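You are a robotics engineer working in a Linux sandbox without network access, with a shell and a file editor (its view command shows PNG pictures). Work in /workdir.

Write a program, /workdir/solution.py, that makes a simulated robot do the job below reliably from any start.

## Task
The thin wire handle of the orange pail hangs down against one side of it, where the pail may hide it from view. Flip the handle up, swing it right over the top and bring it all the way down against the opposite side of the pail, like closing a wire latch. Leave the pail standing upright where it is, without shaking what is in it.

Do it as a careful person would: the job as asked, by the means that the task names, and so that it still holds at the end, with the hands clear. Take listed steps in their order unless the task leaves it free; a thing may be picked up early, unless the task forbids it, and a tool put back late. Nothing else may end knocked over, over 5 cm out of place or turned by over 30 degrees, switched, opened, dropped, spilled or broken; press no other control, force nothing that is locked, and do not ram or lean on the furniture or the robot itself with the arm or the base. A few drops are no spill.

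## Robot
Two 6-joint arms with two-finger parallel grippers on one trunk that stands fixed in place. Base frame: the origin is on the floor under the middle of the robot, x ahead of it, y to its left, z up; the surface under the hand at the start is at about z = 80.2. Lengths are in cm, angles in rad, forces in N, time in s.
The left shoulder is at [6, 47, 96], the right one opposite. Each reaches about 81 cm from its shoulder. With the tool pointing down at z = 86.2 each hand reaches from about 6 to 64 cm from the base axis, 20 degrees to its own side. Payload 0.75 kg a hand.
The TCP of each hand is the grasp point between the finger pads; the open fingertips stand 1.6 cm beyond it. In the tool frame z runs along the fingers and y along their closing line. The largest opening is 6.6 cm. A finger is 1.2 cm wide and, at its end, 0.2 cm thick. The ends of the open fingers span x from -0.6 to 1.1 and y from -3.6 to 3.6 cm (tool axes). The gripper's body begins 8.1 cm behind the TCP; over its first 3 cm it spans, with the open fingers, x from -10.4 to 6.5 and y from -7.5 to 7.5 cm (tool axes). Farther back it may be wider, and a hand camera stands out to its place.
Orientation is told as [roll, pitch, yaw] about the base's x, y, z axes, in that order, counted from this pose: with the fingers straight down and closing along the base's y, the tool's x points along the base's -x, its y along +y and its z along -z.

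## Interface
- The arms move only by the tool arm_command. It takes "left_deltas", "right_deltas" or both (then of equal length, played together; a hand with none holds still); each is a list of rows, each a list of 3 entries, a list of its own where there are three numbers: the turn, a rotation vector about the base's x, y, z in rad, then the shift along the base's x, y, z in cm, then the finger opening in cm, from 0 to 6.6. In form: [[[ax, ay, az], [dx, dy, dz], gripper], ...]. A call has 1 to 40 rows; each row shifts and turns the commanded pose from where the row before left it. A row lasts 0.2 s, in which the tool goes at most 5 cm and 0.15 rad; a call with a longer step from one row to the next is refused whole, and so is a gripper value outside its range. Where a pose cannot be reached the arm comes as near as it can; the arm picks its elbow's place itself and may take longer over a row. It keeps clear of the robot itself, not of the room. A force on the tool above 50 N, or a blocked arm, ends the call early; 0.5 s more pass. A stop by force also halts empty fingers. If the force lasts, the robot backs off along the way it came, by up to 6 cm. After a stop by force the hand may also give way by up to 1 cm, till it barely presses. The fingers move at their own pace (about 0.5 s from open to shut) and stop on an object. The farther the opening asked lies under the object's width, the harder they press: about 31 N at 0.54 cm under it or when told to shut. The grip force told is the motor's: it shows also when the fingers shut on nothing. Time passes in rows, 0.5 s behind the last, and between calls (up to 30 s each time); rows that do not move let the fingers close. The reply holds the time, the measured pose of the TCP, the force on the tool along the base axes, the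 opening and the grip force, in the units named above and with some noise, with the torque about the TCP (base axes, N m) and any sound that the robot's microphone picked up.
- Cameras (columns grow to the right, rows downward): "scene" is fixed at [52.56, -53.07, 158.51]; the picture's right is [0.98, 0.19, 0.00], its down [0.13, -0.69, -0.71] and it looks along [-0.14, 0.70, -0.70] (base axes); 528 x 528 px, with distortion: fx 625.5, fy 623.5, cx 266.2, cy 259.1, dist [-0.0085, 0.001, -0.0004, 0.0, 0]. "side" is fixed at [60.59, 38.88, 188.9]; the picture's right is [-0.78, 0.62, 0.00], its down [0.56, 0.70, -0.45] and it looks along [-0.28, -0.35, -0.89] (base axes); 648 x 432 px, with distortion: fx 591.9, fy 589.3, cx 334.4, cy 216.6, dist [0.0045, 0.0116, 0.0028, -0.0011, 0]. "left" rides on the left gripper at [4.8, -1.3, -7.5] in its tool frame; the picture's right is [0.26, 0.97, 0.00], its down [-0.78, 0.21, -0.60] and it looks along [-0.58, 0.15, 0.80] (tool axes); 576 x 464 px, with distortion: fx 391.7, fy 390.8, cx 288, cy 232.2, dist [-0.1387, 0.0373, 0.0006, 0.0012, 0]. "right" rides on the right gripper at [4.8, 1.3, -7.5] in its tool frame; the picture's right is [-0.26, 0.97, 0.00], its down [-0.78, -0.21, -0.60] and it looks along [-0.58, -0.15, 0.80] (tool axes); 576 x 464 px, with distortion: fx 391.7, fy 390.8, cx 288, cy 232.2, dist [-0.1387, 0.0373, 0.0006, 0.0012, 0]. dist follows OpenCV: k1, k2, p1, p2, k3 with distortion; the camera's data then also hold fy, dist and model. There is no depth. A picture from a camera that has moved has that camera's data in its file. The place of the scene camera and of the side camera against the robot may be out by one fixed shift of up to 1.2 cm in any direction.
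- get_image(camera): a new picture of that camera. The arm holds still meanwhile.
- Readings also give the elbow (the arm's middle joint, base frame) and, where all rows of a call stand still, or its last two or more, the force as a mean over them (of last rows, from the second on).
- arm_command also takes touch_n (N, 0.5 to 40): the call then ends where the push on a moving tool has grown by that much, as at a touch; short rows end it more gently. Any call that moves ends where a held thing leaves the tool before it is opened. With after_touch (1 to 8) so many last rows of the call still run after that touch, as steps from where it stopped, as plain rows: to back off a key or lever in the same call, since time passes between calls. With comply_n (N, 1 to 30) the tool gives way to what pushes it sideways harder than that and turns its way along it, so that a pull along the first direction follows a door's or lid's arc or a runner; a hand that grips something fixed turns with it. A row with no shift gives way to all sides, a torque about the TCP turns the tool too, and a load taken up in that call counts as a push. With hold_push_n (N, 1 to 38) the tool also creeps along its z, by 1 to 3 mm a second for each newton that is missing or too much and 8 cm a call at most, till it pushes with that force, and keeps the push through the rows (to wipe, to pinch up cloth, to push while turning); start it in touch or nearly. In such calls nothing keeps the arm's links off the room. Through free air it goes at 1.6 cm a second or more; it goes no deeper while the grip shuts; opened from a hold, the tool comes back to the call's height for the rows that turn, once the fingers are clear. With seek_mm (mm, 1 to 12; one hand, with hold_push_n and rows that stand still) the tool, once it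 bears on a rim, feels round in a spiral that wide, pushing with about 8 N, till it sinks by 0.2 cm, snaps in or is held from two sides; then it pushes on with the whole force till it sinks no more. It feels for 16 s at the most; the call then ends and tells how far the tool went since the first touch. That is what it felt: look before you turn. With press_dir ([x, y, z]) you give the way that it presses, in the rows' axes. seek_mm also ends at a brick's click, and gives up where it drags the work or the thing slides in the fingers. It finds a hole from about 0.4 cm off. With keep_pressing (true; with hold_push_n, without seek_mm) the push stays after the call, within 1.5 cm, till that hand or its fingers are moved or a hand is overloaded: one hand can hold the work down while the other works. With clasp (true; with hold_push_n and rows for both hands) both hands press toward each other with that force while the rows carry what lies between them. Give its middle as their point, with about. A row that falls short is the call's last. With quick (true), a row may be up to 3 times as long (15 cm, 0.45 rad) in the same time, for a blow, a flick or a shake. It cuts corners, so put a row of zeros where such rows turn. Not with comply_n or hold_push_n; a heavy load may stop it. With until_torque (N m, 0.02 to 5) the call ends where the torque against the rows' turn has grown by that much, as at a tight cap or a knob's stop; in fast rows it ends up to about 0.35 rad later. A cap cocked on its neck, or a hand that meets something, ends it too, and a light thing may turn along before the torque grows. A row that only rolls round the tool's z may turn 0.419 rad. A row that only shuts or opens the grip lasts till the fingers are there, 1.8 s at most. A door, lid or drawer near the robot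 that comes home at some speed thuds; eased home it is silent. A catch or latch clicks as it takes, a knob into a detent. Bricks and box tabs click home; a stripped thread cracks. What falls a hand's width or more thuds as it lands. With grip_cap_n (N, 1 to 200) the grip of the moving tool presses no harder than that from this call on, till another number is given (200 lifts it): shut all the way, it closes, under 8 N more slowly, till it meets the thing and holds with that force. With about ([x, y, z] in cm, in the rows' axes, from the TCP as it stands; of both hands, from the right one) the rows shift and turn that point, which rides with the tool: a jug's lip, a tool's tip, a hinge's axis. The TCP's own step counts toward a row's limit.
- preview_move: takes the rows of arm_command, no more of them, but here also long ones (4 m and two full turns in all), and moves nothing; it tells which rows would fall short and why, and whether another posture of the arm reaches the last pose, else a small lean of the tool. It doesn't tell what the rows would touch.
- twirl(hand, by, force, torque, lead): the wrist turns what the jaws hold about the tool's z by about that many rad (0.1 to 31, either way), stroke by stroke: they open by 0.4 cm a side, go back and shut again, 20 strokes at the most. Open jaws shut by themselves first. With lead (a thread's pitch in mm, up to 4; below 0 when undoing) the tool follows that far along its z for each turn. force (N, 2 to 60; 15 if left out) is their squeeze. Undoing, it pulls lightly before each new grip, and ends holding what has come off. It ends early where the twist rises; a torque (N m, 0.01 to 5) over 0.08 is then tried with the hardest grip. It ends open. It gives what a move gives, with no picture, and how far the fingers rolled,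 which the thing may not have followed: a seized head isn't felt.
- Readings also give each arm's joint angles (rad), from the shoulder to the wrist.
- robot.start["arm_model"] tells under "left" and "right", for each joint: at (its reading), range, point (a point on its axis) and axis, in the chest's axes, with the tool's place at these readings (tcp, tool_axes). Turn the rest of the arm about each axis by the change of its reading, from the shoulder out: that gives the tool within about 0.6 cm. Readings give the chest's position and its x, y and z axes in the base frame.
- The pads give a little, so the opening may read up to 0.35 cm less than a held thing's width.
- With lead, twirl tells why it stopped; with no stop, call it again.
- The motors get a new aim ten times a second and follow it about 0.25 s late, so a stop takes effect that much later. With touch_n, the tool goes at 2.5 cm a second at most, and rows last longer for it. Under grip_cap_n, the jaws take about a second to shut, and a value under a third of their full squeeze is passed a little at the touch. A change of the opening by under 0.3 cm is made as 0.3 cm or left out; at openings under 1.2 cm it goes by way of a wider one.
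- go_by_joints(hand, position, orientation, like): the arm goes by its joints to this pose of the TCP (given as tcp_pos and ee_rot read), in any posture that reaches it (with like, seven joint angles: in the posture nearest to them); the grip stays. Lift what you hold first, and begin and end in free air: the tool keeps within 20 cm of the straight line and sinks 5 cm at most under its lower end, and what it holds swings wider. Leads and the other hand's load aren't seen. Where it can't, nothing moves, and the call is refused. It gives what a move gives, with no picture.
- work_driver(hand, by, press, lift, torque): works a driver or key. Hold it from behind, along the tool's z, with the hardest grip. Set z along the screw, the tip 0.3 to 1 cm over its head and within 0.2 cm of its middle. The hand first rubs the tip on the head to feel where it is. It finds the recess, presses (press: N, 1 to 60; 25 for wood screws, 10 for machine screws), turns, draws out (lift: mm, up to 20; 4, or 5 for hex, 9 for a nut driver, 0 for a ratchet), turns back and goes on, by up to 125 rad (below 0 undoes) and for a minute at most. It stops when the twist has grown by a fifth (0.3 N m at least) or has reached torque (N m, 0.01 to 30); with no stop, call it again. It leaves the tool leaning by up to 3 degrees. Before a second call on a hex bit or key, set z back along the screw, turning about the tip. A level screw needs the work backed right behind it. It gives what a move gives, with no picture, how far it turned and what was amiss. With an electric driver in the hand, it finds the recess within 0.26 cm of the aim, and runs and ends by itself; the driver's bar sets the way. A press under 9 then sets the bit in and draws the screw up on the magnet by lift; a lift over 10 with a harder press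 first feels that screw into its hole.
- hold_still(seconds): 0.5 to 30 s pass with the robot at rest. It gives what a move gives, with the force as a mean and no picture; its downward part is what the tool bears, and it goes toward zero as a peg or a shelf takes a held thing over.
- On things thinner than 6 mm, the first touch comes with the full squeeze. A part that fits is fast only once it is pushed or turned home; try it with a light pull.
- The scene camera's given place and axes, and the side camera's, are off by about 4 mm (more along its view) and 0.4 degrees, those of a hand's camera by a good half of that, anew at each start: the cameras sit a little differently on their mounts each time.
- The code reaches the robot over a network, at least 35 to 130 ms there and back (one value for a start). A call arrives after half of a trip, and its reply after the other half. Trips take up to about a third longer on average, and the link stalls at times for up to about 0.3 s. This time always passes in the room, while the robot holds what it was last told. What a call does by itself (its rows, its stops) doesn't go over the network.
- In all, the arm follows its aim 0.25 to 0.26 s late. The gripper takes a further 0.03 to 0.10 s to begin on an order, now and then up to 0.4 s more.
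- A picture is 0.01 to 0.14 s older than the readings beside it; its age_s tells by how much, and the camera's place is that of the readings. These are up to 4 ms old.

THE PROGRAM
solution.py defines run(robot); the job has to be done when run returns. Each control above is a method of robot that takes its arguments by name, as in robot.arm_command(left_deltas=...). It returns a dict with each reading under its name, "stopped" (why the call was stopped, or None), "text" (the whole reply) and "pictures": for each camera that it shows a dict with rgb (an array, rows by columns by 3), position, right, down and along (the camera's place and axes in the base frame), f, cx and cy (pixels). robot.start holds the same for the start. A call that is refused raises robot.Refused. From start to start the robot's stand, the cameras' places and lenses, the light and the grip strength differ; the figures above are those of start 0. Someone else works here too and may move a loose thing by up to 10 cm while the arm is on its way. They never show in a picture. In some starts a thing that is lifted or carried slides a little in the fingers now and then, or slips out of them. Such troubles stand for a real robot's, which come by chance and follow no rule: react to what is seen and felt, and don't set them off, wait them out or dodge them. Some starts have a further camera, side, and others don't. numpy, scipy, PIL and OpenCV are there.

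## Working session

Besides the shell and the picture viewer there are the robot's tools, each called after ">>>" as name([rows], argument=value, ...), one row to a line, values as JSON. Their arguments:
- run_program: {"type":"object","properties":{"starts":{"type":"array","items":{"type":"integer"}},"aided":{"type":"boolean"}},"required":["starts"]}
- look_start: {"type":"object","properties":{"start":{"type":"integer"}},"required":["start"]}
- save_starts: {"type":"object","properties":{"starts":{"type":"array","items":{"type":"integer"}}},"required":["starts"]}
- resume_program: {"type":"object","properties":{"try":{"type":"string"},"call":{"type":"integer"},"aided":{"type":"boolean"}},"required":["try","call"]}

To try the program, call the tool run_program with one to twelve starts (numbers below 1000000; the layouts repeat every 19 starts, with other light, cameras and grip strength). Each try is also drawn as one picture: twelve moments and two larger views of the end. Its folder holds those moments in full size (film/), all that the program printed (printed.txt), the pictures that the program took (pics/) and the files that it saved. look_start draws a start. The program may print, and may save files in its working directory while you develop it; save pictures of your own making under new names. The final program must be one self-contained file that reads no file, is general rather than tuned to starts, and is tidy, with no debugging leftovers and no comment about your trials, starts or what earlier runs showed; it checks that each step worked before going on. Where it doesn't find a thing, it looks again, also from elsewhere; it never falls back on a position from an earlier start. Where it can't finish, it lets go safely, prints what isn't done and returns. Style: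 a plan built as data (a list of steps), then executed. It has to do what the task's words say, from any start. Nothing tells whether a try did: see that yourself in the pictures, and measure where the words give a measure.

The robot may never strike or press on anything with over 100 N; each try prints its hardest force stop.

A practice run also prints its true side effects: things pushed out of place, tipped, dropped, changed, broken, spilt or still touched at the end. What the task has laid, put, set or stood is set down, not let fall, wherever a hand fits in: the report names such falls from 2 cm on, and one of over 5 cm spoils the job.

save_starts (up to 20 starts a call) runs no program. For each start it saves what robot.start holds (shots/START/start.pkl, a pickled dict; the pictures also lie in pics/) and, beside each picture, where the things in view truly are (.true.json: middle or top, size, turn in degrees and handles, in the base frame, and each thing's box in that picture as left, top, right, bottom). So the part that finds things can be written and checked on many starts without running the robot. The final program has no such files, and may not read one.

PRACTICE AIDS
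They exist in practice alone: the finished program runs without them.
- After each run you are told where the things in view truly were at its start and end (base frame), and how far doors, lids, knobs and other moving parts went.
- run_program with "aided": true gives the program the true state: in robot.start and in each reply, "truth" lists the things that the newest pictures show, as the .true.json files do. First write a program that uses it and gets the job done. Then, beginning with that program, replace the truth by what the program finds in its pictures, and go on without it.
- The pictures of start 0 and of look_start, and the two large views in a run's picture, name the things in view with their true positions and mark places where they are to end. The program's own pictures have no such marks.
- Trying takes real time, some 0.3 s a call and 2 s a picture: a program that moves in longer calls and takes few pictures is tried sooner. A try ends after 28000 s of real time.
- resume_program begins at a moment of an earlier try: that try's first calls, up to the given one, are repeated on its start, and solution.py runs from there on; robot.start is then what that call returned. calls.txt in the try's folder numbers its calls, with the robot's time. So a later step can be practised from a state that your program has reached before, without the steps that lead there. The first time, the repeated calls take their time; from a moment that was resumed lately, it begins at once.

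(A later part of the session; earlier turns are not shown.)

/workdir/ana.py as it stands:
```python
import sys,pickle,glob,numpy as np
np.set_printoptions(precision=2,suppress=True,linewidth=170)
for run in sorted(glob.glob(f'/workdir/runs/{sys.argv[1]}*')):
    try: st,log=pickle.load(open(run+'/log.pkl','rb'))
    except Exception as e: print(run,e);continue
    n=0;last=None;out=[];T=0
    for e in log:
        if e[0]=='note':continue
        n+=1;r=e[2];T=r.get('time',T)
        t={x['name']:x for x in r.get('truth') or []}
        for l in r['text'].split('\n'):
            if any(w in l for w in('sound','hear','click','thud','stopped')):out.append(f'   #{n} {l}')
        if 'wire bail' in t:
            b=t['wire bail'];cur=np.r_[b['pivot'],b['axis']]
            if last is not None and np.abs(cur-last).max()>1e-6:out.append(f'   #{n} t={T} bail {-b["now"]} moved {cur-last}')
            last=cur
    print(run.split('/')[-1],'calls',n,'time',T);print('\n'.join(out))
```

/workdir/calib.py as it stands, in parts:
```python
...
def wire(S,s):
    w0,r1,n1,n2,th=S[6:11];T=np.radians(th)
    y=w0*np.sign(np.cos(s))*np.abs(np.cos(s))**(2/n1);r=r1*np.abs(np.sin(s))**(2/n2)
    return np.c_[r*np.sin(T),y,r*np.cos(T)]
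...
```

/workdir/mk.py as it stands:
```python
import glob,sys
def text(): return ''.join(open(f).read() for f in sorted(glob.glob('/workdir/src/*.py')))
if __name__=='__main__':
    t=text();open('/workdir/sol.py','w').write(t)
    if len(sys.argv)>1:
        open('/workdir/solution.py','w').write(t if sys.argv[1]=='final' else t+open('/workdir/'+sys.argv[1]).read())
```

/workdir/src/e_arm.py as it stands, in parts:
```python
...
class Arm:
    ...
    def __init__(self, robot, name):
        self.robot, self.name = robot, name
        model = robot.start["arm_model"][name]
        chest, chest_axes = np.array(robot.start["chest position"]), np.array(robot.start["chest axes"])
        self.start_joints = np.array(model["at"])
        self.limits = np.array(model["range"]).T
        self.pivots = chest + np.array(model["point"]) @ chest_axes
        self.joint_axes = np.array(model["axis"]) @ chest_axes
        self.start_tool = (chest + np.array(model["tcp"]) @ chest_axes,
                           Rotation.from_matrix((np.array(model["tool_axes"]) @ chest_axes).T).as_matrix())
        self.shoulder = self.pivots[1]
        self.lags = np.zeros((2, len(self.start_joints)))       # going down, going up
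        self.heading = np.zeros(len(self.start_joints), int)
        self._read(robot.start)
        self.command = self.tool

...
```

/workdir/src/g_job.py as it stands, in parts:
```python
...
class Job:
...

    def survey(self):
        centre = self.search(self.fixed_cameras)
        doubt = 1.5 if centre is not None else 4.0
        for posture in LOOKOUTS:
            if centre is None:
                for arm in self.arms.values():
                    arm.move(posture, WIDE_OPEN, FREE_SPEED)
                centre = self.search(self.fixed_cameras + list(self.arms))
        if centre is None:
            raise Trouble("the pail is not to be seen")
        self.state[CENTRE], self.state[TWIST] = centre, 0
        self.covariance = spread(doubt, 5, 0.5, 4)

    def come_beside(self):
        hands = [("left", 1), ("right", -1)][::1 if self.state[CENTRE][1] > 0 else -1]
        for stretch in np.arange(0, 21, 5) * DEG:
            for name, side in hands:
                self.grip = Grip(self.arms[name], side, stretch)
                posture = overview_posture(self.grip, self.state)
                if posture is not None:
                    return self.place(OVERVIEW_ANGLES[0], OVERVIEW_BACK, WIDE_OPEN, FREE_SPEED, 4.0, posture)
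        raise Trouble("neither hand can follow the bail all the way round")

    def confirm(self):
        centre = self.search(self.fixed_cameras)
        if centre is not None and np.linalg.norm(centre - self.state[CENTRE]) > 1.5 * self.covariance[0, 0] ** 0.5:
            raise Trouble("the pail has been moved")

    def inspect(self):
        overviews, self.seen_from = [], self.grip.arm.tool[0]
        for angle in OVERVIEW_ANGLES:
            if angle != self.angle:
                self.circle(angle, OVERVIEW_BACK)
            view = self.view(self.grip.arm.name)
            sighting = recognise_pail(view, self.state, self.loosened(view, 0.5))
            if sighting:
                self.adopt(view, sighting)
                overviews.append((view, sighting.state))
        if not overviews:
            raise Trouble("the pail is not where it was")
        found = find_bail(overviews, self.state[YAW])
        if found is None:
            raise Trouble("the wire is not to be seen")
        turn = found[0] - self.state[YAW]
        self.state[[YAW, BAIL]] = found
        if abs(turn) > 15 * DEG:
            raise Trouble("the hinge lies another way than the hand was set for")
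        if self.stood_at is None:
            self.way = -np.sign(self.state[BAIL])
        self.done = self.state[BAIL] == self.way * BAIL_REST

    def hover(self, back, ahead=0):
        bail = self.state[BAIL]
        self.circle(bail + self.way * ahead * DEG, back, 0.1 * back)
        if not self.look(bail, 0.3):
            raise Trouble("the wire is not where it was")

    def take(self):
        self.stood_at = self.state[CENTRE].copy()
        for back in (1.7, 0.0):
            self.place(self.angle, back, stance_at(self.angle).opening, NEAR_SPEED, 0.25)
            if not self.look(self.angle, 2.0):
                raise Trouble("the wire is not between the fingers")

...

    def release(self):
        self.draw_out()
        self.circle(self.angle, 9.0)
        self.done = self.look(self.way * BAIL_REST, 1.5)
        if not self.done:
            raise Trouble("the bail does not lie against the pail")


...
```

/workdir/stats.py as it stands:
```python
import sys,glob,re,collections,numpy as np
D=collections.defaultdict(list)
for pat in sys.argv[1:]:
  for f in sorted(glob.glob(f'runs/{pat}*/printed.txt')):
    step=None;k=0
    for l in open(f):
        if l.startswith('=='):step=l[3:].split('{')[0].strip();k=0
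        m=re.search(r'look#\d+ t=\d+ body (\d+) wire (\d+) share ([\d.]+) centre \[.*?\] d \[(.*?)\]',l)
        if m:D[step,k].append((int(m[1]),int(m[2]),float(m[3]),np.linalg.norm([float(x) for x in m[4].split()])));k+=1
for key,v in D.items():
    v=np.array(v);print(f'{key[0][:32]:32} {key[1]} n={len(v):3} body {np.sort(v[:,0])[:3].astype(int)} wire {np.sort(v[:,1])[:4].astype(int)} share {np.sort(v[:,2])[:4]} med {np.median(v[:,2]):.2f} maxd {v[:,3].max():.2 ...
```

```bash
cd /workdir && python3 stats.py 015; python3 ana.py 015; grep -h "Could not" runs/015*/printed.txt
```

```text
move to the wire                 0 n=  6 body [76 78 86] wire [17 18 20 21] share [0.7  0.72 0.74 0.75] med 0.74 maxd 0.94
come nearer                      0 n=  6 body [73 73 75] wire [22 24 24 27] share [0.69 0.7  0.7  0.72] med 0.71 maxd 0.24
rehearse the lift, to learn the  0 n=  6 body [56 59 62] wire [33 33 34 34] share [0.57 0.57 0.6  0.77] med 0.69 maxd 0.34
stop before the wire             0 n=  6 body [63 66 68] wire [23 23 25 31] share [0.64 0.64 0.68 0.73] med 0.71 maxd 0.22
take the wire between the finger 0 n=  6 body [32 37 39] wire [24 24 26 28] share [0.48 0.5  0.56 0.77] med 0.67 maxd 0.09
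take the wire between the finger 1 n=  6 body [23 26 29] wire [21 23 26 27] share [0.39 0.46 0.49 0.73] med 0.61 maxd 0.05
flip the bail up                 0 n=  6 body [21 22 25] wire [19 20 21 22] share [0.35 0.36 0.38 0.75] med 0.56 maxd 0.12
flip the bail up                 1 n=  6 body [22 25 36] wire [2 7 8 8] share [0.46 0.53 0.65 0.7 ] med 0.68 maxd 0.14
swing the bail over the top      0 n=  6 body [26 26 33] wire [ 6  6  7 14] share [0.62 0.63 0.67 0.69] med 0.68 maxd 0.29
swing the bail over the top      1 n=  6 body [33 36 39] wire [13 19 20 28] share [0.67 0.69 0.76 0.96] med 0.86 maxd 0.38
swing the bail over the top      2 n=  6 body [67 67 69] wire [19 21 22 22] share [0.83 0.85 0.87 0.88] med 0.88 maxd 0.35
swing the bail over the top      3 n=  6 body [36 39 40] wire [13 13 14 18] share [0.46 0.54 0.56 0.58] med 0.57 maxd 0.35
bring the bail down              0 n=  6 body [65 66 74] wire [19 20 24 25] share [0.61 0.62 0.62 0.73] med 0.68 maxd 0.29
bring the bail down              1 n=  6 body [64 69 69] wire [28 29 29 31] share [0.64 0.68 0.76 0.85] med 0.80 maxd 0.22
lay the bail against the wall    0 n=  6 body [46 54 74] wire [19 21 24 25] share [0.6  0.66 0.7  0.82] med 0.76 maxd 0.14
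draw the fingers out             0 n=  6 body [ 99 100 101] wire [21 22 23 23] share [0.77 0.77 0.77 0.79] med 0.78 maxd 0.22
015_start1 calls 76 time 110.1
   #47 t=65.5 bail -0.1 moved [ 0.    0.    0.   -0.01  0.    0.  ]
   #49 t=69.0 bail -24.1 moved [0.   0.   0.   0.01 0.   0.  ]
015_start2 calls 74 time 106.3

015_start3 calls 75 time 111.9

015_start6 calls 77 time 113.3
   #28 t=43.0 bail 123.4 moved [ 0.    0.    0.   -0.01  0.    0.  ]
015_start8 calls 75 time 109.2

015_start9 calls 74 time 110.6
   #26 t=41.4 bail 132.4 moved [0.   0.   0.   0.01 0.   0.  ]
   #27 t=42.7 bail 124.7 moved [0.1  0.1  0.   0.01 0.   0.  ]
   #36 t=53.6 bail 64.4 moved [-0.1   0.    0.   -0.01  0.    0.  ]
   #57 t=81.8 bail -97.1 moved [0.   0.   0.   0.01 0.   0.  ]
```

View /workdir/runs/015_start9/film.png

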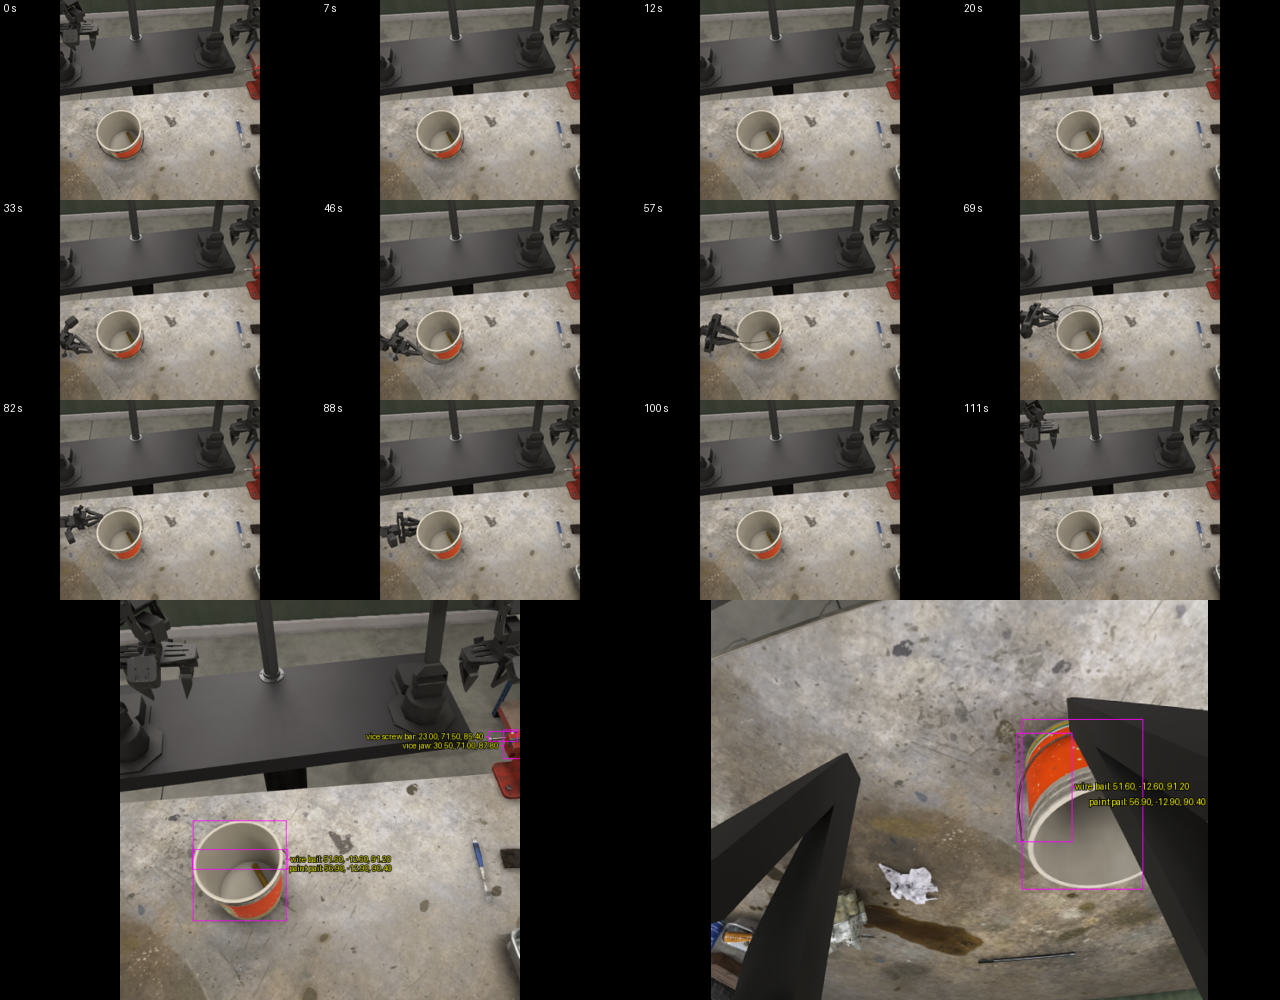

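```bash
cd /workdir && python3 - <<'EOF'
import glob
# normalise blank lines between the parts
for f in sorted(glob.glob('src/*.py')):
    s=open(f).read().strip('\n')+'\n'
    open(f,'w').write(s)
m=open('mk.py').read().replace("''.join(","'\\n\\n'.join(")
open('mk.py','w').write(m)
EOF
python3 mk.py final && python3 - <<'EOF'
import ast,re,collections
src=open('/workdir/solution.py').read();t=ast.parse(src)
names=collections.Counter(re.findall(r'[A-Za-z_]\w*',src))
defs=set()
for n in ast.walk(t):
    if isinstance(n,(ast.FunctionDef,ast.ClassDef)):defs.add(n.name)
    if isinstance(n,ast.Name) and isinstance(n.ctx,ast.Store):defs.add(n.id)
    if isinstance(n,ast.Attribute) and isinstance(n.ctx,ast.Store):defs.add(n.attr)
    if isinstance(n,ast.alias):defs.add(n.asname or n.name)
    if isinstance(n,ast.arg):defs.add(n.arg)
print('once:',[d for d in defs if names[d]<2])
# locals stored but never loaded
for f in ast.walk(t):
    if isinstance(f,ast.FunctionDef):
        st={n.id for n in ast.walk(f) if isinstance(n,ast.Name) and isinstance(n.ctx,ast.Store)}|{a.arg for a in f.args.args}
        ld={n.id for n in ast.walk(f) if isinstance(n,ast.Name) and isinstance(n.ctx,ast.Load)}
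        if st-ld-{'_','self'}:print(f.name,st-ld)
print(max(map(len,src.split('\n'))),len(src.split('\n')))
print(re.findall(r'\n\n\n\n',src))
EOF
grep -n -B3 "^# -----" solution.py | head -60; grep -n -i -E "truth|debug|trial|open\(|pickle" solution.py
```

```text
once: ['run', 'shoulder']
118 803
[]
21-    """A step did not have the effect that it should have."""
22-
23-
24:# ---------------------------------------------------------------- geometry
--
39-    return np.stack(np.broadcast_arrays(radius * np.cos(azimuth), radius * np.sin(azimuth), height), -1)
40-
41-
42:# ---------------------------------------------------------------- shapes
--
141-    return join_outlines(parts)
142-
143-
144:# ---------------------------------------------------------------- pictures
--
285-    return shift if len(agree) > 0.75 * len(outline.kinds) else None
286-
287-
288:# ---------------------------------------------------------------- finding the pail
--
400-    return guesses[evidence.argmax()] if evidence.max() > 8 * len(sighted) else None
401-
402-
403:# ---------------------------------------------------------------- the arm
--
510-            raise Trouble(f"the {self.name} hand stays {off:.1f} cm off its goal")
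511-
512-
513:# ---------------------------------------------------------------- the fork
--
556-    return state[CENTRE] + yaw @ tcp, rotation(state[TWIST]) @ yaw @ axes
557-
558-
559:# ---------------------------------------------------------------- the job
```

```bash
cd /workdir && python3 - <<'EOF'
p='src/e_arm.py';s=open(p).read()
s=s.replace("        self.shoulder = self.pivots[1]\n","")
open(p,'w').write(s)
p='src/g_job.py';s=open(p).read()
def doc(head,text):
    global s
    assert s.count(head)==1,head
    s=s.replace(head,head+'\n        """'+text+'"""')
doc("    def survey(self):","Find the pail with the fixed cameras, or else with the hands' cameras from several places.")
doc("    def come_beside(self):","Choose the hand that can do the whole swing, and bring it to its first overview.")
doc("    def confirm(self):","Check that nobody has moved the pail while the arm was on its way.")
doc("    def inspect(self):","Look at the pail from several angles, for the hinge's direction and the side of the bail.")
doc("    def hover(self, back, ahead=0):","Hold the open fingers back from the wire, so many degrees further round, and look at it.")
doc("    def take(self):","Slide the narrowed fingers over the wire.")
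doc("    def release(self):","Take the fingers off the wire, and check that the bail stays down by itself.")
open(p,'w').write(s)
EOF
grep -n shoulder src/*.py; python3 mk.py final && python3 -c "import solution" && awk 'length>120' solution.py
```

```text
(no output)
```

>>> run_program(starts=[100,101,102,103,104,105,106,107,108,109,110,111])

```text
start 100: the program ran to its end; ended at 119 s after 74 calls; force stops 0; side effects: none; picture: runs/016_start100/film.png
truly, at the start (base frame, cm): wire bail middle [57.4, 8.7, 89.7], turned to -139.0 degrees (shut 139.0, open 0.0); paint pail middle [52.1, 8.9, 88.8], turned -92.0 degrees
truly, at the end (base frame, cm): wire bail middle [46.7, 9.0, 89.7], turned to 139.0 degrees (shut 139.0, open 0.0); paint pail middle [52.1, 8.9, 88.8], turned -92.0 degrees
truly, parts that move: wire bail turns from 139 (shut) to 0 (open) degrees: -139 at the start, -139 to 139 on the way, 139 at the end
The bail lies against the opposite side of the pail.

start 101: the program ran to its end; ended at 116 s after 75 calls; force stops 0; side effects: none; picture: runs/016_start101/film.png
truly, at the start (base frame, cm): wire bail middle [63.5, 11.0, 90.0], turned to -139.0 degrees (shut 139.0, open 0.0)
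truly, at the end (base frame, cm): wire bail middle [52.9, 11.6, 90.0], turned to 139.0 degrees (shut 139.0, open 0.0)
truly, parts that move: wire bail turns from 139 (shut) to 0 (open) degrees: -139 at the start, -139 to 139 on the way, 139 at the end
The bail lies against the opposite side of the pail.

start 102: the program ran to its end; ended at 115 s after 75 calls; force stops 0; side effects: none; picture: runs/016_start102/film.png
truly, at the start (base frame, cm): wire bail middle [60.7, -7.6, 89.8], turned to -139.0 degrees (shut 139.0, open 0.0); paint pail middle [55.4, -7.4, 89.0], turned -92.0 degrees; vice jaw middle [26.3, 75.7, 86.4], slid to 0.0 (shut 0.0, open 8.0)
truly, at the end (base frame, cm): wire bail middle [50.0, -7.3, 89.8], turned to 139.0 degrees (shut 139.0, open 0.0); paint pail middle [55.4, -7.4, 89.0], turned -92.0 degrees; vice jaw middle [26.3, 75.7, 86.4], slid to 0.0 (shut 0.0, open 8.0)
truly, parts that move: wire bail turns from 139 (shut) to 0 (open) degrees: -139 at the start, -139 to 139 on the way, 139 at the end; vice jaw slides from 0 (shut) to 80 (open) mm: 0 at the start, 0 to 0 on the way, 0 at the end
The bail lies against the opposite side of the pail.

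start 103: the program ran to its end; ended at 118 s after 75 calls; force stops 0; side effects: none; picture: runs/016_start103/film.png
truly, at the start (base frame, cm): wire bail middle [56.1, -0.8, 90.5], turned to -139.0 degrees (shut 139.0, open 0.0); old toothbrush middle [50.1, 59.1, 81.0], turned -4.0 degrees
truly, at the end (base frame, cm): wire bail middle [45.5, -1.0, 90.5], turned to 139.0 degrees (shut 139.0, open 0.0); old toothbrush middle [50.1, 59.1, 81.0], turned -4.0 degrees
truly, parts that move: wire bail turns from 139 (shut) to 0 (open) degrees: -139 at the start, -139 to 139 on the way, 139 at the end
The bail lies against the opposite side of the pail.

start 104: the program ran to its end; ended at 114 s after 76 calls; force stops 0; side effects: none; picture: runs/016_start104/film.png
truly, at the start (base frame, cm): wire bail middle [62.2, -13.3, 91.2], turned to -139.0 degrees (shut 139.0, open 0.0); vice jaw middle [30.5, 71.0, 87.8], slid to 0.0 (shut 0.0, open 8.0); vice screw bar middle [23.1, 71.5, 85.4], turned to 0.0 degrees (shut 0.0, open 200.0)
truly, at the end (base frame, cm): wire bail middle [51.5, -12.6, 91.2], turned to 139.0 degrees (shut 139.0, open 0.0); vice jaw middle [30.5, 71.0, 87.8], slid to 0.0 (shut 0.0, open 8.0); vice screw bar middle [23.1, 71.5, 85.4], turned to 0.0 degrees (shut 0.0, open 200.0)
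truly, parts that move: wire bail turns from 139 (shut) to 0 (open) degrees: -139 at the start, -139 to 139 on the way, 139 at the end; vice jaw slides from 0 (shut) to 80 (open) mm: 0 at the start, 0 to 0 on the way, 0 at the end; vice screw bar turns from 0 (shut) to 200 (open) degrees: 0 at the start, 0 to 0 on the way, 0 at the end
The bail lies against the opposite side of the pail.

start 105: the program ran to its end; ended at 112 s after 76 calls; force stops 0; side effects: none; picture: runs/016_start105/film.png
truly, at the start (base frame, cm): wire bail middle [59.6, 8.4, 90.2], turned to -139.0 degrees (shut 139.0, open 0.0)
truly, at the end (base frame, cm): wire bail middle [49.0, 7.7, 90.2], turned to 139.0 degrees (shut 139.0, open 0.0)
truly, parts that move: wire bail turns from 139 (shut) to 0 (open) degrees: -139 at the start, -139 to 139 on the way, 139 at the end
The bail lies against the opposite side of the pail.

start 106: the program ran to its end; ended at 112 s after 74 calls; force stops 0; side effects: none; picture: runs/016_start106/film.png
truly, at the start (base frame, cm): wire bail middle [63.4, -17.5, 91.2], turned to -139.0 degrees (shut 139.0, open 0.0); vice jaw middle [35.5, 68.2, 87.9], slid to 0.0 (shut 0.0, open 8.0); vice screw bar middle [28.1, 69.0, 85.5], turned to 0.0 degrees (shut 0.0, open 200.0)
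truly, at the end (base frame, cm): wire bail middle [52.8, -16.3, 91.2], turned to 139.0 degrees (shut 139.0, open 0.0); vice jaw middle [35.5, 68.2, 87.9], slid to 0.0 (shut 0.0, open 8.0); vice screw bar middle [28.1, 69.0, 85.5], turned to 0.0 degrees (shut 0.0, open 200.0)
truly, parts that move: wire bail turns from 139 (shut) to 0 (open) degrees: -139 at the start, -139 to 139 on the way, 139 at the end; vice jaw slides from 0 (shut) to 80 (open) mm: 0 at the start, 0 to 0 on the way, 0 at the end; vice screw bar turns from 0 (shut) to 200 (open) degrees: 0 at the start, 0 to 0 on the way, 0 at the end
The bail lies against the opposite side of the pail.

start 107: the program ran to its end; ended at 115 s after 74 calls; force stops 0; side effects: none; picture: runs/016_start107/film.png
truly, at the start (base frame, cm): wire bail middle [60.8, -9.1, 90.4], turned to -139.0 degrees (shut 139.0, open 0.0); vice jaw middle [27.7, 74.7, 87.0], slid to 0.0 (shut 0.0, open 8.0); vice screw bar middle [20.3, 75.1, 84.6], turned to 0.0 degrees (shut 0.0, open 200.0); old toothbrush middle [58.6, 51.1, 80.9], turned -8.0 degrees
truly, at the end (base frame, cm): wire bail middle [50.2, -8.6, 90.4], turned to 139.0 degrees (shut 139.0, open 0.0); vice jaw middle [27.7, 74.7, 87.0], slid to 0.0 (shut 0.0, open 8.0); vice screw bar middle [20.3, 75.1, 84.6], turned to 0.0 degrees (shut 0.0, open 200.0); old toothbrush middle [58.6, 51.1, 80.9], turned -8.0 degrees
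truly, parts that move: wire bail turns from 139 (shut) to 0 (open) degrees: -139 at the start, -139 to 139 on the way, 139 at the end; vice jaw slides from 0 (shut) to 80 (open) mm: 0 at the start, 0 to 0 on the way, 0 at the end; vice screw bar turns from 0 (shut) to 200 (open) degrees: 0 at the start, 0 to 0 on the way, 0 at the end
The bail lies against the opposite side of the pail.

start 108: the program ran to its end; ended at 112 s after 75 calls; force stops 0; side effects: none; picture: runs/016_start108/film.png
truly, at the start (base frame, cm): wire bail middle [54.5, -1.1, 91.1], turned to -139.0 degrees (shut 139.0, open 0.0); old toothbrush middle [49.1, 58.9, 81.5], turned -5.0 degrees
truly, at the end (base frame, cm): wire bail middle [43.8, -1.1, 91.1], turned to 139.0 degrees (shut 139.0, open 0.0); old toothbrush middle [49.1, 58.9, 81.5], turned -5.0 degrees
truly, parts that move: wire bail turns from 139 (shut) to 0 (open) degrees: -139 at the start, -139 to 139 on the way, 139 at the end
The bail lies against the opposite side of the pail.

start 109: the program ran to its end; ended at 114 s after 75 calls; force stops 0; side effects: none; picture: runs/016_start109/film.png
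truly, at the start (base frame, cm): wire bail middle [63.1, -14.7, 89.5], turned to -139.0 degrees (shut 139.0, open 0.0); vice jaw middle [32.9, 70.2, 86.1], slid to 0.0 (shut 0.0, open 8.0); vice screw bar middle [25.5, 70.8, 83.7], turned to 0.0 degrees (shut 0.0, open 200.0); paint pail middle [57.8, -14.3, 88.6], turned -95.0 degrees
truly, at the end (base frame, cm): wire bail middle [54.2, -14.4, 89.5], turned to 139.0 degrees (shut 139.0, open 0.0); vice jaw middle [32.9, 70.2, 86.1], slid to 0.0 (shut 0.0, open 8.0); vice screw bar middle [25.5, 70.8, 83.7], turned to 0.0 degrees (shut 0.0, open 200.0)
truly, parts that move: wire bail turns from 139 (shut) to 0 (open) degrees: -139 at the start, -139 to 139 on the way, 139 at the end; vice jaw slides from 0 (shut) to 80 (open) mm: 0 at the start, 0 to 0 on the way, 0 at the end; vice screw bar turns from 0 (shut) to 200 (open) degrees: 0 at the start, 0 to 0 on the way, 0 at the end
The bail lies against the opposite side of the pail.

start 110: the program ran to its end; ended at 120 s after 76 calls; force stops 0; side effects: none; picture: runs/016_start110/film.png
truly, at the start (base frame, cm): wire bail middle [62.4, 8.0, 89.7], turned to -139.0 degrees (shut 139.0, open 0.0)
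truly, at the end (base frame, cm): wire bail middle [51.7, 7.4, 89.7], turned to 139.0 degrees (shut 139.0, open 0.0)
truly, parts that move: wire bail turns from 139 (shut) to 0 (open) degrees: -139 at the start, -139 to 139 on the way, 139 at the end
The bail lies against the opposite side of the pail.

start 111: the program ran to its end; ended at 110 s after 74 calls; force stops 0; side effects: none; picture: runs/016_start111/film.png
truly, at the start (base frame, cm): wire bail middle [63.7, -16.3, 90.1], turned to -139.0 degrees (shut 139.0, open 0.0); vice jaw middle [34.8, 69.0, 86.8], slid to 0.0 (shut 0.0, open 8.0); vice screw bar middle [27.3, 69.8, 84.4], turned to 0.0 degrees (shut 0.0, open 200.0)
truly, at the end (base frame, cm): wire bail middle [53.1, -15.3, 90.1], turned to 139.0 degrees (shut 139.0, open 0.0); vice jaw middle [34.8, 69.0, 86.8], slid to 0.0 (shut 0.0, open 8.0); vice screw bar middle [27.3, 69.8, 84.4], turned to 0.0 degrees (shut 0.0, open 200.0)
truly, parts that move: wire bail turns from 139 (shut) to 0 (open) degrees: -139 at the start, -139 to 139 on the way, 139 at the end; vice jaw slides from 0 (shut) to 80 (open) mm: 0 at the start, 0 to 0 on the way, 0 at the end; vice screw bar turns from 0 (shut) to 200 (open) degrees: 0 at the start, 0 to 0 on the way, 0 at the end
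The bail lies against the opposite side of the pail.
```

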